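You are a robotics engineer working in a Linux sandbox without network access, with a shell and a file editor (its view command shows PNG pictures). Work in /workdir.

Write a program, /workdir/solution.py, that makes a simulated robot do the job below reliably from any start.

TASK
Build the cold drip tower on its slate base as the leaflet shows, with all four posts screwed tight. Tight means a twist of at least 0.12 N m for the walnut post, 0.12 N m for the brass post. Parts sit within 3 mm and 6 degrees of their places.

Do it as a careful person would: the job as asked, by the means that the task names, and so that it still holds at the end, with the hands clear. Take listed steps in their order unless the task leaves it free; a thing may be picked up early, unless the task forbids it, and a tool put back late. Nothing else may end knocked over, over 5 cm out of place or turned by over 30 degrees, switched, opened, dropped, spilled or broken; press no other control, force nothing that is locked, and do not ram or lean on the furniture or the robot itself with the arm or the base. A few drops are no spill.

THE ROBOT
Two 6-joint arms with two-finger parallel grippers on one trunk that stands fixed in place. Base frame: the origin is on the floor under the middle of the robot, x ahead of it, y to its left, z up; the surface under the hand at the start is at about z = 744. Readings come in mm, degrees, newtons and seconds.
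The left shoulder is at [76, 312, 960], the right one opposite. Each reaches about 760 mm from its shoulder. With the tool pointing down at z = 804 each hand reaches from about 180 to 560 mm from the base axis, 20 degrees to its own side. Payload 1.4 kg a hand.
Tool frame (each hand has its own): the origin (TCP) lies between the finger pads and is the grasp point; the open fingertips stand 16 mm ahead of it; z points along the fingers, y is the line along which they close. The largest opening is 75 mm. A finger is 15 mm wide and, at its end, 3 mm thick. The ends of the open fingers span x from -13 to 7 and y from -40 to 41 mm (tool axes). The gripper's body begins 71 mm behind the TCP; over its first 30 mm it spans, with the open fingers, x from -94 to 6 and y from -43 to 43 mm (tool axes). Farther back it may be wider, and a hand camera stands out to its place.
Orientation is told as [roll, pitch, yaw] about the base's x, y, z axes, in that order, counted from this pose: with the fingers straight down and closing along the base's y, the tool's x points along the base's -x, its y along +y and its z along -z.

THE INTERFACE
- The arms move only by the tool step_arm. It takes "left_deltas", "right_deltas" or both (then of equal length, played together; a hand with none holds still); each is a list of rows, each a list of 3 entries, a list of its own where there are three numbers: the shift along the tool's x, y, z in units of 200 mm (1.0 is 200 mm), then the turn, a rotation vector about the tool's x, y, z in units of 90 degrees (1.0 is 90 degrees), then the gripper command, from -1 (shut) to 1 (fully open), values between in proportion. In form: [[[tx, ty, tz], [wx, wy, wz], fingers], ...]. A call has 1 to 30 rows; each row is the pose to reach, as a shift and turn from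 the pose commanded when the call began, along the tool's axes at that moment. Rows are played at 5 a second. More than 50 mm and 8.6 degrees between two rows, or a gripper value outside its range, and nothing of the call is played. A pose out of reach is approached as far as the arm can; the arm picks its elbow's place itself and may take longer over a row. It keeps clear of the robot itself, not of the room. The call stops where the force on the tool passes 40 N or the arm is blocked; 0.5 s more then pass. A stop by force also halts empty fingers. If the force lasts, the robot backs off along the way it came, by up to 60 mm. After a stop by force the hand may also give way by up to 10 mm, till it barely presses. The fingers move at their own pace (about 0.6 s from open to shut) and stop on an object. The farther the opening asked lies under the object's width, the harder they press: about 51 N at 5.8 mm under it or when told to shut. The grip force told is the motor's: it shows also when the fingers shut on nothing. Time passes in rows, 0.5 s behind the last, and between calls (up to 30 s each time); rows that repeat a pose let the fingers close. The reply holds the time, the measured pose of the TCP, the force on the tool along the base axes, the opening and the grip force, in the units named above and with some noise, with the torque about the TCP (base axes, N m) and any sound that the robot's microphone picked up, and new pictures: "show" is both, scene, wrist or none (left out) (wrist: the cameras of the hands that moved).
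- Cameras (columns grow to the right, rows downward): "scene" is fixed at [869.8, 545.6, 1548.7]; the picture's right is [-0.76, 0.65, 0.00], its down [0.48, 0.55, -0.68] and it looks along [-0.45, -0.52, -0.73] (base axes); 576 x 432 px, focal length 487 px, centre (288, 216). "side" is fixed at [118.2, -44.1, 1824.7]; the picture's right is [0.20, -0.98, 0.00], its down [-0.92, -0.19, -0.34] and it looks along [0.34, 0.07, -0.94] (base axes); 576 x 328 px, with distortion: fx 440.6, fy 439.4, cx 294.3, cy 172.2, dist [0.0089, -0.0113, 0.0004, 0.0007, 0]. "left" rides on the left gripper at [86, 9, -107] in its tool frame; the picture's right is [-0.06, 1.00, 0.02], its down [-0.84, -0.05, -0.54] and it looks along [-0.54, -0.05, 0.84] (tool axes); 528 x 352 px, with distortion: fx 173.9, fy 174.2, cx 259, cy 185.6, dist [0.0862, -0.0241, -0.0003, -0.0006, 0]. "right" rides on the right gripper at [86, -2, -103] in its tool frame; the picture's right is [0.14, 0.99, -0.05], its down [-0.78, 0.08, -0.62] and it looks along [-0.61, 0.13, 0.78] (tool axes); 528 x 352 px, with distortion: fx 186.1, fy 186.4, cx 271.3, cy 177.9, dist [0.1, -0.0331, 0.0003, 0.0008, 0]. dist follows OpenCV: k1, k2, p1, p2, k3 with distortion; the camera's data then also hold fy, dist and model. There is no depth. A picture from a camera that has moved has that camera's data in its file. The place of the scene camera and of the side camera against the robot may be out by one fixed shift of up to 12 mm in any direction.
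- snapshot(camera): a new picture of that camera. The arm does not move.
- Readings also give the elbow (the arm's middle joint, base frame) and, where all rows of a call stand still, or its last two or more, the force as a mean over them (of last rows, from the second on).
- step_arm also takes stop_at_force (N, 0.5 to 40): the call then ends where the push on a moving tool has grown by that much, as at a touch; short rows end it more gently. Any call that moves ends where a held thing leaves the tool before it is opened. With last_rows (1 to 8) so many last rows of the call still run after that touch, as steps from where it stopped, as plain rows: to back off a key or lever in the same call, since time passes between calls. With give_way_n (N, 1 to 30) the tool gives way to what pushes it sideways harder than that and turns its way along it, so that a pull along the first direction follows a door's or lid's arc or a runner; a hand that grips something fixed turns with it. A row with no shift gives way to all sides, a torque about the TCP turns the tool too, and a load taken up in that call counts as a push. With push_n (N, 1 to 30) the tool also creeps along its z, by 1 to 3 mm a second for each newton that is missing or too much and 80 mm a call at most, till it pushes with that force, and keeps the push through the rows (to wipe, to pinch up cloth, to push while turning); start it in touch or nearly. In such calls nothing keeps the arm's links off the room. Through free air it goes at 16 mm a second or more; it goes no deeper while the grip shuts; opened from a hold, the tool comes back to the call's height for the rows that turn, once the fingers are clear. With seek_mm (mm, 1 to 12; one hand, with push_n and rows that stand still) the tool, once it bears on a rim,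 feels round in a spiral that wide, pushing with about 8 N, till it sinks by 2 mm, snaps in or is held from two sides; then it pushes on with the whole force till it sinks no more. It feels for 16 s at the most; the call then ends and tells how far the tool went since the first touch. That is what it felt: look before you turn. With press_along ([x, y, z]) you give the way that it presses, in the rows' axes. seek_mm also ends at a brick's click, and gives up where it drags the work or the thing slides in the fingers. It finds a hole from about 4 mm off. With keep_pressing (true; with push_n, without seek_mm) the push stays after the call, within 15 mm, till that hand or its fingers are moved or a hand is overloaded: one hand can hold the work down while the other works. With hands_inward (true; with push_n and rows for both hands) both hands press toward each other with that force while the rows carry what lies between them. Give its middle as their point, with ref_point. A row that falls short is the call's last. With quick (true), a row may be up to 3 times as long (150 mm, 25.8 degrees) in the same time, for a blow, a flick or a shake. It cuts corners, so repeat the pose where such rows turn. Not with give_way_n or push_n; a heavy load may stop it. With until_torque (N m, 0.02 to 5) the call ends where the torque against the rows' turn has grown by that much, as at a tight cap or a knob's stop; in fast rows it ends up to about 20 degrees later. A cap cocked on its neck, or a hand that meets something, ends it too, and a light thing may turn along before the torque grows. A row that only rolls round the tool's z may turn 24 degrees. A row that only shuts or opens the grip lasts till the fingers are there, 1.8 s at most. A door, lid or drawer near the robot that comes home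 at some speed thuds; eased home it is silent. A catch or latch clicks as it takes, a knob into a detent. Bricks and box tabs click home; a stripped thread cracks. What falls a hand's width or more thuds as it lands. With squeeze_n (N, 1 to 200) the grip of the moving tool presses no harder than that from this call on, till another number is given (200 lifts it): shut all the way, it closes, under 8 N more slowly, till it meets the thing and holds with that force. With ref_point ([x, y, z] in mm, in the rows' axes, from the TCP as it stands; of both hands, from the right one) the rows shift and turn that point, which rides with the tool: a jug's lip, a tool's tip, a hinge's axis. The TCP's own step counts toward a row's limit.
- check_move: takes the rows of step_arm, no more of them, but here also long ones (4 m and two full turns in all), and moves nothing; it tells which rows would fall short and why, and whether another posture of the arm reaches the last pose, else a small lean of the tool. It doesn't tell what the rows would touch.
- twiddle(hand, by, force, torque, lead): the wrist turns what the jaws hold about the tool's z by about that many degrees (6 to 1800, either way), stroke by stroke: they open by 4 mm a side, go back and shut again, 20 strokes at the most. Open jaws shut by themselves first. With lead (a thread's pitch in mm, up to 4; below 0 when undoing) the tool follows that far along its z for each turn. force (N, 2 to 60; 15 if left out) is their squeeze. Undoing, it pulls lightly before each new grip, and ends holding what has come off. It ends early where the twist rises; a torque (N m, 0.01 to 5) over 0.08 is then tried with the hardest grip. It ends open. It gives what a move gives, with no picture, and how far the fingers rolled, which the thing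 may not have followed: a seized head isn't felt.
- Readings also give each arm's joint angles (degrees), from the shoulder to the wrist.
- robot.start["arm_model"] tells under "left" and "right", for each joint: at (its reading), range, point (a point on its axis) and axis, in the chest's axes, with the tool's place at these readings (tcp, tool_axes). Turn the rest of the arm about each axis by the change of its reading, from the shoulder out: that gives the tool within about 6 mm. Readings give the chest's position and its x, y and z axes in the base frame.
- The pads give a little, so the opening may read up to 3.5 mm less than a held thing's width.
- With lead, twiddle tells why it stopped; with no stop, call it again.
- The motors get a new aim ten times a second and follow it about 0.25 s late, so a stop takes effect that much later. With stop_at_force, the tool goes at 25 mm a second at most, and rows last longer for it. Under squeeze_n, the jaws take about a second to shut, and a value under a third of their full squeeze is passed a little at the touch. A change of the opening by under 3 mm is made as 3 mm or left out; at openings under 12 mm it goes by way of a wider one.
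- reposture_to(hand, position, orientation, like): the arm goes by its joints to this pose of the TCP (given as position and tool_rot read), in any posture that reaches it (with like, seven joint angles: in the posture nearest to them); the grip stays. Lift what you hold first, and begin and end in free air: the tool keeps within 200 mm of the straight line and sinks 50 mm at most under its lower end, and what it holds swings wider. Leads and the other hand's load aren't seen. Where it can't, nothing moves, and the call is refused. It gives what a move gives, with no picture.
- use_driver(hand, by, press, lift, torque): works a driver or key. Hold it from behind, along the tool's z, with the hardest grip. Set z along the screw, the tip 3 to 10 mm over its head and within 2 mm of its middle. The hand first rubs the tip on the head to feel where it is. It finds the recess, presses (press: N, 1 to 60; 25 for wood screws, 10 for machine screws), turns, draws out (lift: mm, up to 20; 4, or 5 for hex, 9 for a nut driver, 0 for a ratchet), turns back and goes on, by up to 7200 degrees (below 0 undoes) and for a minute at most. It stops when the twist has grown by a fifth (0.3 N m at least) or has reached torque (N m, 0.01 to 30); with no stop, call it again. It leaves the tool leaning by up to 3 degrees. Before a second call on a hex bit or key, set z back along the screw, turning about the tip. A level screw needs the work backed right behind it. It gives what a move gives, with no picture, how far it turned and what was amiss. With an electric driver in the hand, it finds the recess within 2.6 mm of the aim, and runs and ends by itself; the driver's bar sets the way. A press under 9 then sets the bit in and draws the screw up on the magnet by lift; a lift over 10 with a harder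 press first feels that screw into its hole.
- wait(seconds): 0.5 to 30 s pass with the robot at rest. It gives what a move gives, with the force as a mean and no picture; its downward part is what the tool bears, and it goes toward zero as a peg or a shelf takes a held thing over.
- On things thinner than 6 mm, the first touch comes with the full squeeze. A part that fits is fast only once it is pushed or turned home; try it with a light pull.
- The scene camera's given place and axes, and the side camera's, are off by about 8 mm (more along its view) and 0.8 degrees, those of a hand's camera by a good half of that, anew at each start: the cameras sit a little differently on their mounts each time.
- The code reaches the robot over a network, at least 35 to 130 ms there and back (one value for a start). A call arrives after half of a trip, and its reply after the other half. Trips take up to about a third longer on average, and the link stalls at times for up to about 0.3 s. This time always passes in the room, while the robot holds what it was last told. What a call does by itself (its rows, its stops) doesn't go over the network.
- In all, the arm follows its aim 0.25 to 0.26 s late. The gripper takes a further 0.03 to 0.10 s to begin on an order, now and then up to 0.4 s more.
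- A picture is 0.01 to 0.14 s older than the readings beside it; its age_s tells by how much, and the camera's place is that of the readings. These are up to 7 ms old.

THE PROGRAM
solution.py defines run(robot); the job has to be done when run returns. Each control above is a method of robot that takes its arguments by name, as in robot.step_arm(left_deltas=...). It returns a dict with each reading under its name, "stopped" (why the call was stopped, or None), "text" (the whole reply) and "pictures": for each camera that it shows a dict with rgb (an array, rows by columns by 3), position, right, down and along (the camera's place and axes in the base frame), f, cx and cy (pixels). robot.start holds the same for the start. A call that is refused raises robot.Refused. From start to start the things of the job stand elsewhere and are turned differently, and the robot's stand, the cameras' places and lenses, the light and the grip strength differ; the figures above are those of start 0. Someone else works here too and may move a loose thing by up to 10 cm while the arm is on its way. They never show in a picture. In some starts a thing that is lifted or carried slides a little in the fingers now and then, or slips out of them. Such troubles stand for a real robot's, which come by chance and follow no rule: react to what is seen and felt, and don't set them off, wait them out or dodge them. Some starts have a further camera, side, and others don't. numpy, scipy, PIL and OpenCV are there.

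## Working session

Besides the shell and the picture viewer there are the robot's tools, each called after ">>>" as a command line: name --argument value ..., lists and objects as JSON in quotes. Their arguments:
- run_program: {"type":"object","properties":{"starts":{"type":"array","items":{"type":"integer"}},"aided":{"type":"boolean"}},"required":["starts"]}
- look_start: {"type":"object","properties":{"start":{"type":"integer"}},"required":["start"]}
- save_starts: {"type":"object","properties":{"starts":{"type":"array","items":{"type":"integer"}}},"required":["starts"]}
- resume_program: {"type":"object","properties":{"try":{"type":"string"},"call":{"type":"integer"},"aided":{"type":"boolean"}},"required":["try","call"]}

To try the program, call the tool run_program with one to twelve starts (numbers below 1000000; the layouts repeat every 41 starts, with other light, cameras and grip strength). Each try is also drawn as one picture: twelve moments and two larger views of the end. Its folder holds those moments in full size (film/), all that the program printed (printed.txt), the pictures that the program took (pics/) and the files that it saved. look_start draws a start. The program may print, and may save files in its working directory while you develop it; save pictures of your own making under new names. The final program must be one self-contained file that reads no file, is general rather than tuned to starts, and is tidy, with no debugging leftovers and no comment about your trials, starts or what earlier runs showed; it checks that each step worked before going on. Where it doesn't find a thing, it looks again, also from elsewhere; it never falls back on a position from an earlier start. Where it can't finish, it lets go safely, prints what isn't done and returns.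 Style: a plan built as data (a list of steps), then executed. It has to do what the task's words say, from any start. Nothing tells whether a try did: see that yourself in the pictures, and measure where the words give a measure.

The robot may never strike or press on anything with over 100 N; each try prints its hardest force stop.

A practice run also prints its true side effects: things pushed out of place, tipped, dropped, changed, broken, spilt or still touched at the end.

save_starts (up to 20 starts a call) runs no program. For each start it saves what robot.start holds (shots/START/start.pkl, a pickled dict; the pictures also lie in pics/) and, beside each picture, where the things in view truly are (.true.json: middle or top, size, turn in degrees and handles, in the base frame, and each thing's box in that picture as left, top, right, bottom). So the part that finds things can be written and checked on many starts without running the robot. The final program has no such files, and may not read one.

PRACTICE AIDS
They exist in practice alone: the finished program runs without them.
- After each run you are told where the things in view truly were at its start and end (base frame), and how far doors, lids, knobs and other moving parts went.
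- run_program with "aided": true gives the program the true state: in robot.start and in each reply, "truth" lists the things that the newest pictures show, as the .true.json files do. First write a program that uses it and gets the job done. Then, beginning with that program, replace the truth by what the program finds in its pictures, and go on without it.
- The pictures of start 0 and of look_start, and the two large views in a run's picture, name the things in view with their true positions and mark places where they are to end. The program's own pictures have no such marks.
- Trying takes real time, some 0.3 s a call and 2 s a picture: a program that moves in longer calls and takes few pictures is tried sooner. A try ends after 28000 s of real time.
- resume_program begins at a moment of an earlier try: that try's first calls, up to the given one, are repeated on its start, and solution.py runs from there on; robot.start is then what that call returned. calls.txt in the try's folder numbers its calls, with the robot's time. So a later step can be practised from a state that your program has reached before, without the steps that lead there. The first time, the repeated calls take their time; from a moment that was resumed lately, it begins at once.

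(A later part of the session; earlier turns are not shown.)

```bash
cd /workdir && cat src/f_planning.py; cat dev/dlib.py dev/evt.py dev/fake.py
```

```text
# ---------------------------------------------------------------- planning

TRAVEL_GAP = 18.0
BODY_GAP = 3.0
LIFT = 45.0
BACK = 56.0
APPROACH = 16.0
STROKE_STEP = 8
PICK_SPARE, RELEASE_SPARE = 16.0, 8.0
TILTS = np.r_[-126:-36:12, -36:90:6, 90:140:12]


@dataclass(frozen=True)
class Grip:
    """Where the pads hold a part, its width there, the pads' point along the tool, and the squeeze."""
    height: float
    width: float
    bite: float = 10.0
    squeeze: float = 30.0
    ahead: float = 0.0
    aside: float = 0.0
    cost: float = 0.0

    def opening(self, scale, spare):
        return min(FULL_OPENING, self.width * scale + spare)

    def holds(self, scale, tilts):
        """The tool's pose in the part's frame, for each tilt."""
        return tool_pose(np.array([self.ahead, self.aside, self.height]) * scale, 0, tilts) @ shift(-EZ * self.bite)


DECK_GRIPS = ([Grip(9.5, 58, squeeze=50, ahead=x, cost=abs(x) / 2) for x in (0, -22, 22)]
              + [Grip(8.5, 10.5, squeeze=50, aside=y, cost=8) for y in (-24, 24)])
GRIPS = {
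    COASTER: [Grip(8.5, 57, squeeze=20)],
    WALNUT_POST: [Grip(84, 19.8, 4), Grip(70, 19.8, 11, cost=10)],
    SERVER: [Grip(56, 55.5, 4, 25)],
    LONG_DECK: DECK_GRIPS,
    BRASS_POST: [Grip(87, 18, 4, 50), Grip(70, 18, 11, 50, cost=10)],
    RING: [Grip(15.5, 47.8, squeeze=20)] + [Grip(15.5, 10, squeeze=20, ahead=-1.5, aside=y, cost=3) for y in (-19, 19)],
    AMBER_GLASS: [Grip(54, 54, 4, 25), Grip(60, 54, 8, 25, cost=3)],
    FILTER: [Grip(37.5, 13.6), Grip(35, 13.6, 13, cost=10)],
    SPREADER: [Grip(12.5, 55.8, squeeze=20)],
    SHORT_DECK: DECK_GRIPS,
    BLUE_GLASS: [Grip(60, 54, 4, 25)],
    NOZZLE: [Grip(74.5, 14.8), Grip(72, 14.8, 13, cost=10)],
    COVER: [Grip(22, 14)],
    FINIAL: [Grip(16, 18.3), Grip(14, 18.3, 13, cost=10)],
}


@dataclass
class Grasp:
    """One hand's way to take a part: the tool's way out in the part's frame, and the seat that it leads to."""
    thing: Thing
    hand: str
    grip: Grip
    way: np.ndarray
    seat: Seat
    merit: float


def way_out(tools, pose, seat):
    """The poses by which each tool lifts a part; out of a deep seat it leans back, which saves reach."""
    if not seat:
        return raised(tools[..., None, :, :], np.linspace(0, LIFT, 3))
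    way = raised(tools[..., None, :, :], np.linspace(0, seat.entry + APPROACH - seat.drop, 3))
    if seat.clear > seat.entry:
        foot = shift(pose[:3, 3])
        leaning = foot @ turn(tools[..., None, :3, 1], np.array([-8, -16, -28])) @ inverse(foot) @ tools[..., None, :, :]
        rises = np.linspace(seat.entry, seat.clear, 4)[1:] + APPROACH - seat.drop
        way = np.concatenate([way, raised(leaning, rises)], axis=-3)
    return way


class Planner:
    """Finds grasps, viewpoints and ways that keep the arms clear of everything."""

    def __init__(self, world, arms):
        self.world, self.arms = world, arms
        self.random = np.random.default_rng(1)
        self.whim = 0.0

    def tool_balls(self, hand, opening=None, cargo=()):
        """Spheres over the hand and what it carries, given as (shape, pose in the tool) or as held now."""
        world = self.world
        if opening is None:
            opening = self.arms.postures[hand].opening
            cargo = [(t.shape, t.pose) for t in world.things if t.holder == hand]
        return np.concatenate([hand_balls(opening, world.mounts[hand])]
                              + [moved_balls(pose, shape.balls() * world.scale) for shape, pose in cargo])

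    def balls_at(self, hand, joints, tool_balls=None):
        tool_balls = self.tool_balls(hand) if tool_balls is None else tool_balls
        return arm_balls(link_frames(self.world.stands[hand], joints), tool_balls)

    def gaps(self, balls, ignore=(), other_arm=None, grazing=False):
        """The least distance to any obstacle for each set of spheres; grazing fingers may touch the table."""
        world = self.world
        centres, radii = balls[..., :3].reshape(-1, 3), balls[..., 3].ravel()
        floor = centres[:, 2] - world.table
        gaps = world.clutter.query(centres, distance_upper_bound=100)[0] - 12
        for thing in world.things:
            if not thing.holder and thing not in ignore:
                pose, shape = world.pose_of(thing), thing.shape
                reach = world.scale * (shape.radius + shape.height * np.sin(lean(pose) * RAD)) + 2 * TRAVEL_GAP
                near = np.flatnonzero(np.abs(centres[:, 1] - pose[1, 3]) < reach + radii)
                near = near[np.abs(centres[near, 0] - pose[0, 3]) < reach + radii[near]]
                distance = shape.distance(placed(inverse(pose), centres[near]) / world.scale) * world.scale
                nearest = floor if shape is BOARD else gaps
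                nearest[near] = np.minimum(nearest[near], distance)
        if other_arm is not None:
            for group in (other_arm[other_arm[:, 3] < 15], other_arm[other_arm[:, 3] >= 15]):
                distance, index = cKDTree(group[:, :3]).query(centres, 3, distance_upper_bound=150)
                gaps = np.minimum(gaps, (distance - np.r_[group[:, 3], 0][index]).min(axis=1) - 5)
        floor = np.where(grazing & (floor > radii * 1.5 - 3), np.inf, floor)
        return (np.minimum(gaps, floor) - radii).reshape(balls.shape[:-1]).min(axis=-1)

    def clearance(self, hand, joints, tool_balls, **options):
        """The same for the arm at true joint angles; the robot's body counts both truly and as the joints read."""
        gaps = self.gaps(self.balls_at(hand, joints, tool_balls), **options)
        for angles in (joints, joints - self.arms.offsets(hand)):
            balls = arm_balls(link_frames(STANDS[hand], angles), tool_balls[:HAND_BALL_COUNT])[..., 3:, :]
            to_body, near = np.full(balls.shape[:-1], np.inf), balls[..., 0] < 250
            to_body[near] = depth_outside(ROBOT_SOLIDS, balls[near, :3]).min(axis=-1) - balls[near, 3]
            gaps = np.minimum(gaps, to_body.min(axis=-1) - BODY_GAP)
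        return gaps

    def route(self, hand, goal):
        """Corners of a free way from where the arm is to these true joint angles, or None."""
        stand, start, tool_balls = self.world.stands[hand], self.arms.joints(hand), self.tool_balls(hand)
        other = self.balls_at(OTHER[hand], self.arms.joints(OTHER[hand]))

        def gaps(joints):
            return self.clearance(hand, joints, tool_balls, other_arm=other)

        ends = np.array([start, goal])
        places, end_gaps = forward(stand, ends)[:, :3, 3], gaps(ends)

        def free(a, b, margin):
            way = np.linspace(a, b, int(np.max(np.abs(b - a) / (1.5, 2, 2, 4, 5, 8))) + 3)
            away = norm(forward(stand, way)[:, None, :3, 3] - places)
            needed = np.minimum(margin, np.min(end_gaps - 2 + np.maximum(away - 40, 0) / 8, axis=1))
            return all(np.all(gaps(way[k::3]) > needed[k::3]) for k in range(3))

        if free(start, goal, TRAVEL_GAP):
            return [goal]
        poses = forward(stand, start + self.random.random((400, 1)).round(1) * (goal - start))
        detours = self.random.normal(size=(400, 6)) * (50, 50, 50, 12, 12, 12) + (-20, 0, 90, 0, -12, 0)
        vias = backward(stand, twisted(poses, detours * self.random.uniform(0.3, 2.5, (400, 1))))
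        vias = vias[self.room(hand, vias) > 3]
        vias = vias[np.argsort(norm(vias - start) + norm(vias - goal))]
        vias = vias[gaps(vias) > TRAVEL_GAP + 5]
        vias = vias[::len(vias) // 60 + 1]
        for margin in (TRAVEL_GAP, TRAVEL_GAP / 2):
            firsts, lasts = [], []
            for via in vias:
                first, last = free(start, via, margin), free(via, goal, margin)
                if first and last:
                    return [via, goal]
                firsts, lasts = firsts + [via] * first, lasts + [via] * last
            for first, last in sorted(product(firsts, lasts), key=lambda pair: norm(pair[0] - pair[1]))[:60]:
                if free(first, last, margin):
                    return [first, last, goal]
        return None

    def room(self, hand, joints):
        """How far the joints are from their ends, both truly and as they read."""
        return np.minimum(joint_room(joints), joint_room(joints - self.arms.offsets(hand)))

    def stances(self, hand, thing, seat, holds, opening):
        """For each hold, the merit and the tool's way out of the best stance at a seat, or where the thing is."""
        world, shape, balls = self.world, thing.shape, self.tool_balls(hand, opening)
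        pose = raised(world.goal(seat), seat.drop) if seat else world.pose_of(thing)
        tools = pose @ turn(EZ, np.arange(0, 360, 10 if shape.round else 180)) @ holds[:, None]
        ways = way_out(tools, pose, seat or thing.seat)
        joints = backward(world.stands[hand], np.concatenate([ways, backed(tools[:, :, None], (BACK / 2, BACK))], axis=2))
        room = self.room(hand, joints).min(axis=-1)
        body = moved_balls(holds, balls[2 * len(FINGER_BALLS):]) / world.scale
        apart = np.all(shape.distance(body[..., :3]) > body[..., 3] + 2, axis=1)
        tilts, rolls = heading(-tools[..., 2, [2, 0]]), np.abs(tools[..., 2, 1])
        fit = (room > 2) & (np.abs(tilts) < 96) & (rolls < 0.5) & apart[:, None] & (pose[1, 3] * SIDE[hand] > -260)
        merits = np.full(room.shape, -np.inf)
        if fit.any():
            gaps = self.clearance(hand, joints[fit], balls, ignore=[thing], grazing=True).min(axis=-1)
            wrist = np.abs(joints[fit][:, 0, 4:]).sum(axis=-1)
            merits[fit] = np.where(gaps > 0.5, -40 / np.clip(gaps, 0.5, 15) - 40 / room[fit] - wrist / 80, -np.inf)
        merits += self.whim * self.random.normal(size=merits.shape) - ((tilts - 15) / 31) ** 2 - 20 * rolls ** 2
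        return merits.max(axis=1), ways[np.arange(len(holds)), merits.argmax(axis=1)]

    def all_stances(self, thing, place, spare):
        """The same for each hand and grip, and each tilt."""
        scale = self.world.scale
        return map(np.array, zip(*[self.stances(hand, thing, place, grip.holds(scale, TILTS), grip.opening(scale, spare))
                                   for hand, grip in product(SIDE, GRIPS[thing.shape])]))

    def way_in(self, thing, seat):
        """The tool's poses that bring a held thing down to a seat, or None."""
        opening = self.arms.postures[thing.holder].opening + RELEASE_SPARE / 2
        merits, ways = self.stances(thing.holder, thing, seat, inverse(thing.pose)[None], opening)
        return ways[0, ::-1] if np.isfinite(merits[0]) else None

    def resting_places(self, thing, lying=False):
        """Some free seats for a part on the table, the boards and the base, or in its holder."""
        world, shape = self.world, thing.shape
        seats = [Seat([t], np.eye(4), HOLDER.height * world.scale) for t in world.things
                 if t.shape is HOLDER and shape is NOZZLE and not lying]
        attitude = lying_attitude(shape, world.scale) if lying else np.eye(4)
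        slabs = [t for t in world.things if t.shape in (BASE, BOARD) and not lying]
        for support, height in [(world.base, 0)] + [(t, 2 * t.shape.box[2] * world.scale) for t in slabs]:
            spots = at_height(self.random.uniform((230, -520), (560, 520), (1500, 2)), support.pose[2, 3] + height)
            poses = shift(spots) @ turn(EZ, self.random.uniform(-90, 90, len(spots))) @ attitude
            balls = moved_balls(poses, shape.balls() * world.scale)
            if height:
                extent = np.abs(placed(inverse(support.pose), balls[..., :3])[..., :2])
                free = (extent < support.shape.box[:2] * world.scale - 6).all(axis=(1, 2))
            else:
                free = (on_map(world.bare, balls) > 12).all(axis=1)
            for peg in world.pegs:
                free &= (norm(balls[..., :2] - peg).min(axis=1) > 12) & (norm(spots[:, :2] - peg) > shape.radius)
            poses, balls = poses[free], balls[free]
            balls[..., 2] += 12
            poses = poses[self.gaps(balls, [thing]) > 9][:24]
            poses = poses[np.argsort(np.abs(poses[:, 1, 3]) * self.random.random(len(poses)))[:12 if lying else 5]]
            seats += [Seat([support], inverse(support.pose) @ pose) for pose in poses]
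        return seats

    def grasp(self, thing, seat, spare_seats):
        """The best way to take a part to its seat, or else to a resting place from where that is easier."""
        pose, kinds = self.world.pose_of(thing), list(product(SIDE, GRIPS[thing.shape]))
        costs = np.array([[grip.cost] for _, grip in kinds])
        picks, ways = self.all_stances(thing, None, PICK_SPARE)
        places, _ = self.all_stances(thing, seat, RELEASE_SPARE)
        merits, target = picks + places - costs, seat
        if merits.max() < picks.max() + places.max() - 20:
            rests = spare_seats + self.resting_places(thing) + (self.resting_places(thing, True) if is_lying(pose) else [])
            for rest in rests:
                there, _ = self.all_stances(thing, rest, PICK_SPARE)
                detour = picks + there - costs + np.max(there + places - costs) - 8 - rest.entry / 4
                if detour.max() > merits.max():
                    merits, target = detour, rest
        best = np.unravel_index(merits.argmax(), merits.shape)
        return Grasp(thing, *kinds[best[0]], inverse(pose) @ ways[best], target, merits[best])

    def sweep(self, post, opening):
        """The hand and its poses about the post's foot, in clockwise order, of the best stroke for screwing."""
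        tilts, best = np.arange(-12, 67, 6), (-np.inf,)
        holds = turn(EZ, np.arange(200, -201, -STROKE_STEP)) @ GRIPS[post.shape][0].holds(self.world.scale, tilts)[:, None]
        tools = backed((shift(self.world.pose_of(post)[:3, 3]) @ holds)[:, :, None], (0, BACK))
        for hand in SIDE:
            joints = backward(self.world.stands[hand], tools)
            gaps = self.clearance(hand, joints, self.tool_balls(hand, opening), ignore=[post])
            fit = (self.room(hand, joints) > (5, 2)).all(axis=-1) & (gaps > 7).all(axis=-1)
            for k, row in enumerate(fit):
                ends = np.flatnonzero(np.diff(np.r_[0, row, 0])).reshape(-1, 2)
                for first, last in ends[ends[:, 1] - ends[:, 0] > 5]:
                    best = max(best, (np.log(last - first) - abs(tilts[k]) / 40, hand, k, first, last))
        if len(best) == 1:
            raise Failed(f"no hand can turn the {post.shape.name}")
        _, hand, k, first, last = best
        return hand, holds[k, first:last]

    def widest_opening(self, thing):
        """How far the hand that holds a thing may open where it is."""
        hand = thing.holder
        openings = np.minimum(self.arms.postures[hand].opening + np.array([PICK_SPARE, 12, RELEASE_SPARE]), FULL_OPENING)
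        gaps = [self.clearance(hand, self.arms.joints(hand), self.tool_balls(hand, opening), ignore=[thing], grazing=True)
                for opening in openings]
        return openings[np.argmax(np.array(gaps) > min(3, gaps[-1] - 1))]

    def viewpoint(self, hand, target, other_arm, eyes, steepness, lowest):
        """True joint angles from which the hand's camera sees the target, and not as the given eyes do."""
        world, view, count = self.world, self.arms.views[hand], 12000
        azimuth, elevation, distance, pan, dip = self.random.uniform(
            (0, -5, 135, -45, -5), (360, 85, 380, 45, 50), (count, 5)).T
        ways = (turn(EZ, azimuth) @ turn(EY, elevation))[:, :3, 0]
        tools = tool_pose(target - ways * distance[:, None], azimuth + pan, 90 - elevation - dip)
        tools = tools @ shift(-world.mounts[hand][:3, 3])
        joints = backward(world.stands[hand], tools)
        surroundings = placed(view.pose @ inverse(tools @ world.mounts[hand]), target + 28 * np.r_[np.eye(3), -np.eye(3)])
        merits = -distance / 50 - np.abs(elevation - steepness) / 20 - norm(joints - self.arms.joints(hand)) / 150
        merits += 6 * np.min([norm(np.cross(ways, unit(target - eye))) for eye in eyes], axis=0, initial=1)
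        fit = (self.room(hand, joints) > 3) & view.sees(surroundings)[1].all(axis=1) & (tools[:, 2, 3] > world.table + lowest)
        order = np.argsort(-merits)
        order = order[fit[order]][:400]
        if len(order) == 0:
            return None
        sights = target - ways[order, None] * np.linspace(34, distance[order], 40, axis=1)[..., None]
        good = self.gaps(at_height(sights, 0), [t for t in world.things if t.shape.clear], other_arm) > 1
        good &= self.clearance(hand, joints[order], self.tool_balls(hand), other_arm=other_arm) > TRAVEL_GAP + 6
        return joints[order[good][0]] if good.any() else None
import pickle, time, traceback, os, glob
np.set_printoptions(precision=2, suppress=True, linewidth=200)
class Tap:
    def __init__(s, robot):
        s.r = robot; s.start = robot.start; s.Refused = robot.Refused; s.n = 0; s.log = []; s.t = robot.start['time']; s.truth = robot.start.get('truth')
    def __getattr__(s, name):
        f = getattr(s.r, name)
        def call(**kw):
            o = f(**kw); s.n += 1; s.t = o.get('time', s.t); s.truth = o.get('truth') or s.truth
            s.log.append((name, kw, {k: v for k, v in o.items() if k != 'pictures'})); return o
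        return call
SHAPES = {s.name: s for s in list(globals().values()) if isinstance(s, Shape)}
class Pk(pickle.Pickler):
    def persistent_id(s, o):
        if isinstance(o, Shape): return 'S' + o.name
        if isinstance(o, Tap): return 'T'
        if isinstance(o, type) and o.__module__ == Shape.__module__ and globals().get(o.__name__) is o: return 'C' + o.__name__
class Un(pickle.Unpickler):
    def persistent_load(s, k): return SHAPES[k[1:]] if k[0] == 'S' else globals()[k[1:]] if k[0] == 'C' else TAP
TAP = None
def dump(o, name):
    with open(name, 'wb') as f: Pk(f).dump(o)
def undump(name): return Un(open(name, 'rb')).load()
def say(*a): print(f'[{TAP.n} {TAP.t:.0f}s]', *[round(float(x), 3) if isinstance(x, (float, np.floating)) else x for x in a], file=open('say.txt', 'a'), flush=True)
def overlay(S, name):
    views = list({id(s.view): s.view for l in S.values() for s in l}.values())
    for v in views:
        im = cv2.resize(v.rgb, None, fx=3, fy=3, interpolation=cv2.INTER_CUBIC)
        for l in S.values():
            for s in l:
                if s.view is v:
                    for p, q in zip(s.pixels + s.normals * s.moved[:, None], s._matches(s.moved, .8).max(1)):
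                        cv2.circle(im, tuple(np.rint((p + .5) * 3 - .5).astype(int).tolist()), 1, (0, 255, 0) if q > .3 else (255, 0, 255), -1)
        cv2.imwrite(f'{name}{v.hand[0]}.jpg', im[::-1, ::-1, ::-1], [1, 80])
LAST = {}
def nm(t): return t.shape.name.replace(' ', '_')
def hook(owner, name, after=None, before=None):
    old = globals()[name] if owner is None else getattr(owner, name)
    def new(*a, **k):
        memo = before(*a, **k) if before else None
        r = old(*a, **k)
        if after: after(r, memo, *a, **k)
        return r
    if owner is None: globals()[name] = new
    else: setattr(owner, name, new)
hook(None, 'shown_shares', before=lambda S: LAST.update(S=S))
def _obs(r, m, W, hands, wanted):
    overlay(LAST['S'], f'o{TAP.n:04d}')
    say(' obs', ''.join(h[0] for h in hands), ' '.join(f'{nm(t)}={r.get(t, -1):.2f}' for t in wanted), '|', ' '.join(f'{nm(t)}={v:.2f}' for t, v in r.items() if t not in wanted), 'upd', twist_between(m, wanted[0].pose).round(1), 's', W.world.scale)
hook(Watcher, 'observe', _obs, lambda W, hands, wanted: wanted[0].pose)
def _mis(r, m, b, t, seat):
    R = b.world.goal(seat); p = inverse(R) @ b.world.pose_of(t, b.arms.postures); key = (TAP.n, round(r[0], 2))
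    if r[0] < 30 and LAST.get('m') != key: say('  MISFIT', nm(t), 'held' if t.holder else 'free', rotated(R, p[:3, 3]).round(1), 'askew', round(r[2], 1), 'entry', round(seat.entry, 1))
    LAST['m'] = key
hook(Builder, 'misfit', _mis)
hook(Arms, 'settle', lambda r, m, A, h, pose, learning=0: say(' settle', h[0], twist_between(pose, A.tool(h)).round(1), 'miss', r, 'droop', m), lambda A, h, *a, **k: A.droops[h])
hook(Arms, 'lower', lambda r, m, A, h, pose, depth, c=0: say(' lower', h[0], depth, c, twist_between(raised(pose, -depth), A.tool(h)).round(1), A.postures[h].opening))
hook(Arms, 'grip', lambda r, m, A, h, o, **k: say(' grip', h[0], o, k, '->', r, A.reply[h + '_finger_force']) if o == 0 else 0)
hook(Arms, 'follow', lambda r, m, A, h, poses: say(' follow', h[0], len(poses), twist_between(poses[-1], A.tool(h)).round(1), 'tz', A.reply[h + '_torque'][2]))
hook(Arms, 'travel', lambda r, m, A, h, c: say(' travel', h[0], len(c), A.tool(h)[:3, 3].round(), twist_between(forward(A.world.stands[h], c[-1]), A.tool(h)).round(1)))
hook(Planner, 'grasp', lambda g, m, P, t, seat, sp: say(' plan', nm(t), P.world.pose_of(t)[:3, 3].round(), 'lean', round(lean(P.world.pose_of(t))), g.hand, 'tilt', round(heading(-g.way[0][2, [2, 0]])), 'grip', GRIPS[t.shape].index(g.grip), 'merit', round(g.merit, 1), 'RELAY' * (g.seat is not seat)))
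hook(Planner, 'sweep', lambda r, m, *a: say(' sweep', r[0], len(r[1]) * 8 - 8, 180 - lean(r[1][0])))
hook(Watcher, 'seek', lambda r, m, W, sh, where=None: say('SEEK', [s.name for s in sh], where, '->', [(nm(t), t.pose[:3, 3].round(), round(lean(t.pose))) for t in W.world.things if t not in m]), lambda W, *a: list(W.world.things))
hook(Builder, 'recover', before=lambda b, f: say('FAILED', f[-1], 'in', '>'.join(x.name for x in traceback.extract_tb(f[-1].__traceback__) if x.name != 'new')))
hook(Builder, 'carry_out', lambda r, m, b, s: say('DONE', s.name, round(TAP.t - m), 's'), lambda b, s: (checkpoint(b, s), say('STEP', s.name), TAP.t)[2])
def key_of(o): return '_'.join(str(round(x / 4)) for x in o['left_position'] + o['right_position'])
def checkpoint(b, step):
    b.next = PLAN.index(step); dump(b, f'c{TAP.n:04d}.pkl'); o = b.arms.reply
    print(TAP.n, TAP.t, *o['left_position'], *o['right_position'], file=open('index.txt', 'a'))
def boot(robot):
    global TAP
    TAP = Tap(robot); o = robot.start
    if o['time'] > 1:
        for f in sorted(glob.glob('/workdir/runs/*/index.txt'))[::-1]:
            for row in np.loadtxt(f, ndmin=2):
                if abs(row[1] - o['time']) < 35 and norm(row[2:] - (o['left_position'] + o['right_position'])) < 2:
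                    TAP.n = int(row[0]); say('resumed', f); return undump(f'{f[:-9]}c{TAP.n:04d}.pkl')
    b = Builder(TAP); b.begin(); b.next = 0; say('scale', b.world.scale, len(b.world.things)); return b
def main(b):
    try:
        for step in PLAN[b.next:LIMIT]: b.carry_out(step)
    except Failed as f: print('STOPPED', step.name, f); say('STOPPED', f)
    b.finish()
LIMIT = 99
def run(robot):
    t0 = time.time()
    try: main(boot(robot))
    except Exception: traceback.print_exc(limit=-3, file=__import__('sys').stdout); say('CRASH', traceback.format_exc())
    say('END real', round(time.time() - t0), 'cpu', round(time.process_time())); pickle.dump(TAP.log, open('calls.pkl', 'wb'))
EV = []; DEPTH = [0]
def tid(t): return t and t.slot.start
def top(owner, name, make):
    old = globals()[name] if owner is None else getattr(owner, name)
    def new(*a, **k):
        DEPTH[0] += 1
        try: r = old(*a, **k)
        finally: DEPTH[0] -= 1
        if not DEPTH[0]: EV.append((name, TAP.n, make(r, *a, **k)))
        return r
    if owner is None: globals()[name] = new
    else: setattr(owner, name, new)
hook(None, 'posture_of', lambda r, m, h, o, c, *a: setattr(r, 'raw', (TAP.n if TAP else 0, r.joints, r.opening, c)))
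hook(Arms, 'look', lambda v, m, *a: setattr(v, 'raw', (v.hand, sum(n == 'snapshot' for n, _, _ in TAP.log) - 1, {h: p.raw for h, p in v.postures.items()})))
def _things(w): return [(tid(t), t.shape.name, t.pose, t.holder, tid(t.parent), t.seat is not None) for t in w.things]
top(None, 'survey', lambda r, w, V, sh: ([v.raw for v in V], _things(w)))
top(None, 'track', lambda r, w, V, th, wanted, least: ([v.raw for v in V], [tid(t) for t in th], [tid(t) for t in wanted], least, {tid(t): s for t, s in r.items()}, _things(w), TAP.truth))
top(None, 'find_parts', lambda r, f, sh, where=None: ([v.raw for v in f.views], [s.name for s in sh], where, _things(f.world)))
top(None, 'find_base_again', lambda r, f: ([v.raw for v in f.views],))
top(World, 'reset', lambda r, w, t, pose, spread, axes=np.eye(4), holder=None, parent=None: (tid(t), pose, spread, axes, holder, tid(parent)))
top(World, 'loosen', lambda r, w, slot, spread, axes=np.eye(4): (slot.start, spread, axes))
"""dry run: ideal arms, no vision"""
import os; os.environ['OMP_NUM_THREADS']=os.environ['OPENBLAS_NUM_THREADS']='1'
import sys; sys.path.insert(0,'/workdir'); sys.path.insert(0,'/workdir/dev')
os.system('rm -rf /tmp/fake; mkdir /tmp/fake'); os.chdir('/tmp/fake')
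import solution as S; sys.modules['sol']=S
from solution import *
from view import load
d=sys.argv[1] if len(sys.argv)>1 else '010_start43'
class Fake:
    Refused=RuntimeError; width=0
    def __init__(s): s.start=load(d)[0]['o']; s.o=dict(s.start); s.T={h:forward(STANDS[h],read_joints(h,s.start)) for h in SIDE}
    def step_arm(s,**kw):
        for h in SIDE:
            if h+'_deltas' in kw:
                r=kw[h+'_deltas']; P=np.array([np.eye(4)]+[twisted(np.eye(4),np.r_[np.array(a)*200,np.array(b)*90]) for a,b,c in r]); assert row_sizes(P).max()<1
                s.T[h]=T=s.T[h]@P[-1]; q=backward(STANDS[h],T)+DROOP; T=forward(STANDS[h],q); k=SIDE[h]; shut=r[-1][2]==-1
                s.o.update({h+'_position':list(T[:3,3]),h+'_tool_rot':Rotation.from_matrix((T@turn(EY,180))[:3,:3]).as_euler('xyz',degrees=True),h+'_joint angles':[-k*q[0],q[1],0,q[2]+90,q[3],k*q[4]+90,-k*q[5]],h+'_gripper_width':s.width if shut else (r[-1][2]+1)*37.5,'stopped':None,'time':s.o['time']+len(r)/5+.6,h+'_torque':[0,0,shut*np.random.rand()]})
        return dict(s.o)
    def snapshot(s,camera): return {'pictures':s.start['pictures']}
def fsurvey(w,v,sh):
    w2=pickle.load(open(f'/workdir/tmp/f{d}.pkl','rb'))[0]; w.__dict__.update(w2.__dict__); w.bare=w.top; w.pegs=[]
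    for t in w.things: t.shape=SHAPES[t.shape.name]
S.survey=fsurvey; S.track=lambda w,v,th,*a:dict.fromkeys(th,.9); S.overlay=lambda *a:0; S.LAST['S']=0; S.LIMIT=99; S.checkpoint=lambda *a:0
f=Fake(); hook(Builder,'pick',before=lambda b,g:setattr(f,'width',g.grip.width*b.world.scale))
Builder.is_seated=lambda b,t,s,p=0:b.misfit(t,s)[0]<3
S.run(f)
```

```bash
cd /workdir && sed -n 95,298p src/b_shapes.py; grep -n "^def \|^class " src/d_finding.py; sed -n '/^def shown_shares/,/^def find_parts/p' src/d_finding.py | head -60; sed -n '/^def track/,$p' src/d_finding.py
```

```text
                        for t in np.arange(1, count + 1) / (count + 1)]]
                    self.solids = np.r_[self.solids, [prism(x, (r0, z0), (r1, z1))]]
                    self.sleeves = np.r_[self.sleeves, [(x, min(bore, r0 - 2), max(r0, r1), z0, z1)]]
        return self

    def slab(self, length, width, height, holes=()):
        self.round, self.box = False, np.array([length, width, height]) / 2
        corners = np.array([(1, 1, 0), (-1, 1, 0), (-1, -1, 0), (1, -1, 0)]) * (length / 2, width / 2, 0)
        up = EZ * height
        for k in range(4):
            a, b, c = corners[k], corners[k - 1], corners[k - 2]
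            self._add_edges(straight_edge(a, b, c - b, up))
            self._add_edges(straight_edge(a + up, b + up, c - b, -up))
            self._add_edges(straight_edge(b, b + up, a - b, c - b))
        for x, radius in holes:
            self._add_edges(round_edge(x, (radius, height), (radius + 9, height), (radius, 0)))
        self.solids = np.r_[self.solids, [block(corners[2], corners[0] + up)]]
        return self

    def dished(self, *profile):
        """Add the edges inside a hollow; the profile runs inward from its mouth."""
        self.mouth = profile[0][0]
        for before, corner, after in zip(profile, profile[1:], profile[2:]):
            self._add_edges(round_edge(0, corner, before, after))
        return self

    def hoop(self, radius, height, tube):
        for side in (-1, 1):
            self._add_edges(round_edge(0, *[(radius, height)] * 3), side * tube)
        self.sleeves = np.r_[self.sleeves, [(0, radius - tube, radius + tube, height - tube, height + tube)]]
        return self

    def painted(self, colour, heights, radius=0.0, spots=None):
        """Note the colour that shows at these heights, on a circle or at the given spots."""
        if spots is None:
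            spots = turn(EZ, np.arange(0, 360, 60 if radius else 360))[:, :2, 0] * radius
        self.paint.append((colour, np.array([(*spot, z) for spot in spots for z in heights], float)))
        return self

    def distance(self, points):
        x, inner, outer, low, high = self.sleeves.T
        r, z = np.hypot(points[..., :1] - x, points[..., 1:2]), points[..., 2:]
        gaps = np.stack([np.maximum(inner - r, r - outer), np.maximum(low - z, z - high)], axis=-1)
        nearest = outside(gaps).min(axis=-1, initial=np.inf)
        return nearest if self.round else np.minimum(nearest, outside(np.abs(points - self.box * EZ) - self.box))

    def balls(self):
        """Small spheres (x, y, z, radius) spread over the part's surface."""
        x, r, z = self.flanks[:, :3].T
        rays = turn(EZ, np.arange(0, 360, 30))[:, None, :3, 0]
        points = np.r_[self.edges[:, 0], np.concatenate(rays * r[:, None] + np.c_[x, 0 * x, z])]
        chosen = np.unique(np.floor(points / (18, 18, 10)), axis=0, return_index=True)[1]
        return np.c_[points[chosen], np.ones(len(chosen))]

    def outline(self, eyes, stride=1):
        """Edge samples as seen from each eye, and which of them the part does not hide."""
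        eyes = eyes[:, None]
        edges = np.tile(self.edges[::stride], (len(eyes), 1, 1, 1))
        if self.tubes.any():
            bulge = unit(np.cross(edges[:, :, 1], eyes - edges[:, :, 0])) * self.tubes[::stride, None]
            edges += bulge[:, :, None] * np.array([1, 0, -2, -2])[:, None]
        x, r, z, out, up = self.flanks[::stride].T
        relative = eyes - np.outer(x, EX)
        grazing = (r + up / out * (z - relative[..., 2])) / np.maximum(norm(relative[..., :2]), 1e-6)
        samples, exists = [edges], [np.ones(edges.shape[:2], bool)]
        for side in (-1, 1):
            a = heading(relative) * RAD + side * np.arccos(np.clip(grazing, -1, 1))
            ray = np.stack([np.cos(a), np.sin(a), 0 * a], axis=-1)
            radial = ray * r[:, None]
            samples.append(np.stack([radial + np.outer(x, EX) + np.outer(z, EZ),
                                     np.outer(out, EZ) - ray * up[:, None], -2 * radial, -2 * radial], axis=2))
            exists.append(np.abs(grazing) < 0.95)
        samples = np.concatenate(samples, axis=1)
        points = samples[:, :, 0]
        seen = ~hidden(self.solids, points, eyes)
        if self.mouth:
            sight = eyes - points
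            crossing = points + sight * (self.height - points[..., 2:]) / np.maximum(sight[..., 2:], 1e-3)
            seen |= norm(crossing[..., :2]) < self.mouth
        return samples, np.concatenate(exists, axis=1) & seen


BASE_TOP, WALNUT_TOP, BRASS_TOP, DECK_TOP = 19.6, 97.0, 100.0, 12.0
WALNUT_X, BRASS_X = 72.0, 50.0

# Brightness, redness and yellowness against the table's grey: the spread, then the usual shades.
COLOURS = {
    "table": [(0.16, 0.03, 0.04), (0, 0, 0)],
    "board": [(0.2, 0.06, 0.09), (0.1, 0.24, 0.39)],
    "slate": [(0.17, 0.04, 0.05), (-0.55, 0, -0.02)],
    "black": [(0.28, 0.06, 0.07), (-0.85, 0.04, 0.02)],
    "walnut": [(0.24, 0.09, 0.11), (-0.4, 0.35, 0.2)],
    "turned walnut": [(0.3, 0.09, 0.17), (-1.05, 0.48, 0.48), (-0.6, 0.38, 0.28)],
    "cork": [(0.17, 0.06, 0.1), (0.06, 0.31, 0.44)],
    "glass": [(0.22, 0.1, 0.18), (0, 0.08, 0.15)],
    "amber": [(0.3, 0.17, 0.28), (-0.6, 0.55, 0.53)],
    "blue": [(0.25, 0.07, 0.14), (-0.48, -0.16, -0.17)],
    "white": [(0.14, 0.04, 0.05), (0.6, 0.05, 0.06), (0.33, 0.02, 0.06)],
    "steel": [(0.33, 0.05, 0.07), (0.5, 0.03, 0.03)],
    "red": [(0.28, 0.2, 0.14), (-0.15, 0.85, 0)],
    "brass": [(0.35, 0.12, 0.28), (0.1, 0.22, 0.9), (-0.35, 0.3, 1.05), (-0.85, 0.43, 1.55), (-1.3, 0.55, 2)],
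    "beech": [(0.35, 0.12, 0.2), (-0.3, 0.45, 0.55)],
}

BOARD = (Shape("board").slab(270.5, 270.5, 10).painted("board", [10], spots=product((-120, -45, 45, 120), repeat=2))
         .painted("table", [0], spots=[(x, y) for a in (-152, 152) for b in (-90, 90) for x, y in ((a, b), (b, a))]))
BASE = (Shape("slate base").slab(190, 120, BASE_TOP).hoop(31.5, 21.6, 1.45)
        .turned((3.5, BASE_TOP), (3.5, 30.5), (0, 30.5), at=(-WALNUT_X, WALNUT_X))
        .painted("slate", [17], spots=product((-80, -40, 0, 40, 80), (-47, 47))))
LONG_DECK = (Shape("long deck").slab(170, 58, DECK_TOP, [(0, 19.2), (-WALNUT_X, 5.2), (WALNUT_X, 5.2)])
             .turned((3.5, DECK_TOP), (3.5, 22.7), (0, 22.7), at=(-BRASS_X, BRASS_X))
             .painted("walnut", [9], spots=product((-75, -38, 38, 75), (-18, 18))))
SHORT_DECK = (Shape("short deck").slab(128, 58, DECK_TOP, [(0, 19.2), (-BRASS_X, 4.1), (BRASS_X, 4.1)])
              .painted("walnut", [9], spots=product((-55, -28, 28, 55), (-18, 18))))
COASTER = Shape("cork coaster").turned((28.4, 0), (28.5, 8.6), (0, 8.6)).painted("cork", [7], 20)
WALNUT_POST = (Shape("walnut post").turned((9.9, 0), (9.9, WALNUT_TOP), (4.7, WALNUT_TOP), (4.6, 107.5), (0, 107.5))
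               .painted("turned walnut", [16, 48, 80]))
BRASS_POST = (Shape("brass post").turned((9, 0), (9, BRASS_TOP), (3.8, BRASS_TOP), (3.8, 123), (0, 123))
              .painted("brass", [16, 48, 80]))
SERVER = Shape("glass server", clear=True).turned((26.9, 0), (27.9, 69.5), (25.5, 69.5)).painted("glass", [24, 48])
RING = (Shape("seat ring").turned((18.5, 0), (19, 7.5), (23.9, 7.5), (23.9, 16), (14.8, 16), (14.8, 0))
        .painted("black", [12], 19.5))
AMBER_GLASS = (Shape("amber glass", clear=True).turned((13.6, 0), (14, 13.4), (27, 13.4), (27, 65.7), (24.5, 65.7))
               .painted("amber", [24, 48]))
BLUE_GLASS = (Shape("blue glass", clear=True).turned((13.6, 0), (14, 13.4), (27, 13.4), (27, 79.7), (24.5, 79.7))
              .painted("blue", [24, 48]))
FILTER = (Shape("white filter").turned((22.3, 0), (22.8, 5.6), (2.5, 5.6), (2.5, 29.7), (6.9, 29.7), (6.7, 40), (0, 40))
          .painted("white", [4], 15))
SPREADER = (Shape("drip spreader").turned((23.2, 0), (23.5, 4.2), (27.7, 4.2), (28, 14.4), (24.8, 14.4), (24.8, 8))
            .dished((24.8, 14.4), (24.1, 5.5), (2.5, 2.5), (0, -4)).painted("steel", [8], 14))
NOZZLE = (Shape("drip nozzle").turned((5.8, 0), (6.6, 27), (11.6, 27), (11.6, 29.2), (2.3, 29.2), (2.3, 66.7),
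                                      (7.5, 66.7), (7.3, 77.5), (0, 77.5))
          .painted("red", [72]).painted("brass", [16, 24]))
COVER = (Shape("walnut cover").turned((23.6, 0), (24, 4.5), (27.3, 4.5), (27.6, 12.9), (7.5, 12.9), (6.6, 25.5), (0, 25.5))
         .painted("walnut", [10], 19).painted("brass", [20]))
FINIAL = Shape("brass finial").turned((9, 0), (9.2, 19.2), (5, 25), (0, 25)).painted("brass", [8, 16])
HOLDER = Shape("wooden holder").turned((15.2, 0), (15.3, 26), (7.2, 26), (7.2, 0)).painted("beech", [16], 10)

# The three ridges of the finger on +y, from its root to its tip.
FINGER_INNER = np.array([(5, 3, -52), (5, 0.5, -11.8), (5, 0, 16)])
FINGER_OUTER = np.array([(5.1, 24.2, -52), (5, 7.6, -11.8), (5, 2.7, 16)])
FINGER_BACK = np.array([(-54.5, 2.6, -38), (-18.7, 0.2, 1.2), (-5.2, 0.1, 16)])


def finger_edges(opening):
    """Edge samples of both fingers in the tool's frame."""
    edges = [straight_edge((4, -1, 16.5), (4, 3, 16.5), -9 * EZ, -9 * EZ)]
    for k in range(2):
        edges.append(straight_edge(*FINGER_OUTER[k:k + 2], -9 * EY, -9 * EY))
        edges.append(straight_edge(*FINGER_BACK[k:k + 2], 9 * EY, 9 * EY))
    edges = np.concatenate(edges)
    edges[:, 0, 1] += opening / 2
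    return np.r_[edges, edges * (1, -1, 1)]


def gripper_hulls(opening):
    """Corner points of the convex pieces of the gripper that its own camera sees."""
    hulls = [np.array(list(product((-94, 8), (-48, 48), (-92, -53)))),
             np.array(list(product((-70, -14), (-30, 30), (-135, -92))))]
    for side in (1, -1):
        root = list(product((-94, 7), (3, 25), (-70, -50)))
        for corners in (np.r_[FINGER_INNER, FINGER_OUTER, FINGER_BACK, [(-72, 3, -55)]], root):
            hulls.append((corners + EY * opening / 2) * (1, side, 1))
    return hulls


def ball_row(start, end, count):
    return np.linspace(start, end, count)


FINGER_BALLS = np.concatenate([
    ball_row((4, 1.4, 14, 2), (-4, 1.4, 14, 2), 3), ball_row((3.5, 2, 8.5, 2.6), (-9, 1.5, 8.5, 2.4), 4),
    ball_row((2.5, 2.6, 2, 3.3), (-15, 1.8, 2, 2.7), 4), ball_row((2, 3.3, -5.5, 4), (-21, 2.2, -5.5, 3.2), 4),
    ball_row((0.5, 4.5, -14, 5.2), (-28, 3, -14, 4), 4), ball_row((-1, 7, -24, 7), (-36, 4, -24, 5.5), 4),
    ball_row((-3, 10, -37, 9.5), (-46, 7, -37, 7.5), 4), ball_row((-4, 15, -55, 11), (-82, 12, -60, 10), 5)])
BODY_BALLS = np.concatenate(
    [ball_row((x, -30, -74, 14), (x, 30, -74, 14), 4) for x in (-8, -80)]
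    + [ball_row((-26, y, -74, 14), (-62, y, -74, 14), 3) for y in (-30, 30)]
    + [list(product((1, -89), (-38, 38), [-68], [7])), ball_row((-44, 0, -100, 31), (-44, 0, -180, 31), 4),
       [(-80, 0, -98, 16)]])
ARM_BALLS = [(1, ball_row((0, 0, 90, 50), (0, 0, 264, 55), 3)),
             (2, ball_row((30, 0, 55, 48), (245, 0, 60, 42), 5)),
             (3, np.array([(35, 0, 0, 38), (74, 0, 62, 42), (35, 0, 50, 36)]))]


def hand_balls(opening, camera):
    """Spheres (x, y, z, radius) that cover the gripper and its camera, in the tool's frame."""
    finger = FINGER_BALLS + (0, opening / 2, 0, 0)
    housing = placed(camera, (0, 0, -12))
    bracket = ball_row((-10, 0, -122, 6), (*housing, 6), 8)[:-1]
    return np.r_[finger, finger * (1, -1, 1, 1), BODY_BALLS, bracket, [(*housing, 18)]]


HAND_BALL_COUNT = len(hand_balls(0, np.eye(4)))


def moved_balls(pose, balls):
    centres = placed(pose, balls[:, :3])
    return np.concatenate([centres, np.broadcast_to(balls[:, 3:], centres.shape[:-1] + (1,))], axis=-1)


def arm_balls(frames, tool_balls):
    return np.concatenate([moved_balls(frames[..., link, :, :], balls)
                           for link, balls in ARM_BALLS + [(6, tool_balls)]], axis=-2)
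11:def at_height(spots, z):
15:def on_map(raster, points):
20:def tint(rgb):
25:def table_grey(views, height):
38:def triangulate(matches):
49:def edge_maps(view):
63:class Finder:
242:def lying_attitude(shape, scale):
246:def find_base(finder, rough_height):
259:def seat_on_supports(world, things):
276:def find_parts(finder, shapes, where=None):
289:def find_base_again(finder):
301:def shown_shares(sightings):
311:def track(world, views, things, wanted, least_share):
336:def find_clutter(world, points):
345:def survey(world, views, shapes):
def shown_shares(sightings):
    """For each thing that the views should show, how much of its expected outline they do show."""
    shares = {}
    for thing, found in sightings.items():
        weights = np.array([sighting.trust.sum() for sighting in found])
        if weights.sum() > 6:
            shares[thing] = weights @ [sighting.support for sighting in found] / weights.sum()
    return shares


def track(world, views, things, wanted, least_share):
    """Fit the things to the views, searching wider for wanted ones that are missed; returns the shown shares."""
    world.drift(things, views[0].postures)
    steady = [t for t in things if not t.holder and not t.seat]
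    adjustment = Adjustment(world, views)
    shares = shown_shares(adjustment.fit_edges(things, steady))
    missed = [t for t in wanted if shares.get(t, 1) < least_share + 0.1]
    if missed:
        adjustment.undo()
        for thing in missed:
            if thing.holder or thing.seat:
                axes = shift(-thing.pose[:3, 3]) if thing.holder else np.eye(4)
                spread = np.array((5, 0.5, 5, 1, 10, 1) if thing.holder else (4, 4, 6, 6, 6, 2))
                Finder(world, views).grope(thing, spread, axes)
                world.loosen(thing.slot, spread / 3, axes)
            else:
                world.loosen((world.base if thing.parent else thing).slot, 7 * LOOSE_DRIFT)
        first, shares = shares, shown_shares(Adjustment(world, views).fit_edges(things, [t for t in steady if t not in missed], rounds=3))
        if sum(shares.get(t, 0) - max(first[t] + 0.08, least_share) for t in missed) < 0:
            adjustment.undo()
            Adjustment(world, views).fit_edges([t for t in things if first.get(t, 1) >= least_share], steady)
            return first
    return shares


def find_clutter(world, points):
    """Those feature points that crowd above the table and belong to no part, such as the leaflet's."""
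    points = points[(points[:, 2] > world.table + 25) & (points[:, 0] > 200)]
    for thing in world.things:
        points = points[thing.shape.distance(placed(inverse(thing.pose), points) / world.scale) > 30]
    points = np.unique(np.rint(points / 8), axis=0) * 8
    return cKDTree(points[cKDTree(points).query_ball_point(points, 30, return_length=True) > 8])


def survey(world, views, shapes):
    """Calibrate arms and cameras on the first views, and find everything on the table."""
    for hand in SIDE:
        fit_mount(world, [view for view in views if view.hand == hand])
    matches = match_features(world, views)
    Adjustment(world, views).fit_features(matches)
    points = triangulate(matches)
    rough_height = np.percentile(points[(np.abs(points[:, :2] - (400, 0)) < (200, 420)).all(axis=1), 2], 20)
    for hand in SIDE:
        world.greys[hand] = table_grey([view for view in views if view.hand == hand], rough_height - BOARD.height)
    finder = Finder(world, views)
    find_base(finder, rough_height)
    find_parts(finder, [BOARD, BOARD])
    world.top, world.bare = finder.table_top()
    find_parts(finder, shapes + [HOLDER])
    world.pegs = np.array([t.pose[:2, 3] for t in world.things if t.shape in (WALNUT_POST, BRASS_POST, FINIAL)])
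def track(world, views, things, wanted, least_share):
    """Fit the things to the views, searching wider for wanted ones that are missed; returns the shown shares."""
    world.drift(things, views[0].postures)
    steady = [t for t in things if not t.holder and not t.seat]
    adjustment = Adjustment(world, views)
    shares = shown_shares(adjustment.fit_edges(things, steady))
    missed = [t for t in wanted if shares.get(t, 1) < least_share + 0.1]
    if missed:
        adjustment.undo()
        for thing in missed:
            if thing.holder or thing.seat:
                axes = shift(-thing.pose[:3, 3]) if thing.holder else np.eye(4)
                spread = np.array((5, 0.5, 5, 1, 10, 1) if thing.holder else (4, 4, 6, 6, 6, 2))
                Finder(world, views).grope(thing, spread, axes)
                world.loosen(thing.slot, spread / 3, axes)
            else:
                world.loosen((world.base if thing.parent else thing).slot, 7 * LOOSE_DRIFT)
        first, shares = shares, shown_shares(Adjustment(world, views).fit_edges(things, [t for t in steady if t not in missed], rounds=3))
        if sum(shares.get(t, 0) - max(first[t] + 0.08, least_share) for t in missed) < 0:
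            adjustment.undo()
            Adjustment(world, views).fit_edges([t for t in things if first.get(t, 1) >= least_share], steady)
            return first
    return shares


def find_clutter(world, points):
    """Those feature points that crowd above the table and belong to no part, such as the leaflet's."""
    points = points[(points[:, 2] > world.table + 25) & (points[:, 0] > 200)]
    for thing in world.things:
        points = points[thing.shape.distance(placed(inverse(thing.pose), points) / world.scale) > 30]
    points = np.unique(np.rint(points / 8), axis=0) * 8
    return cKDTree(points[cKDTree(points).query_ball_point(points, 30, return_length=True) > 8])


def survey(world, views, shapes):
    """Calibrate arms and cameras on the first views, and find everything on the table."""
    for hand in SIDE:
        fit_mount(world, [view for view in views if view.hand == hand])
    matches = match_features(world, views)
    Adjustment(world, views).fit_features(matches)
    points = triangulate(matches)
    rough_height = np.percentile(points[(np.abs(points[:, :2] - (400, 0)) < (200, 420)).all(axis=1), 2], 20)
    for hand in SIDE:
        world.greys[hand] = table_grey([view for view in views if view.hand == hand], rough_height - BOARD.height)
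    finder = Finder(world, views)
    find_base(finder, rough_height)
    find_parts(finder, [BOARD, BOARD])
    world.top, world.bare = finder.table_top()
    find_parts(finder, shapes + [HOLDER])
    world.pegs = np.array([t.pose[:2, 3] for t in world.things if t.shape in (WALNUT_POST, BRASS_POST, FINIAL)])
    world.clutter = find_clutter(world, points)
```

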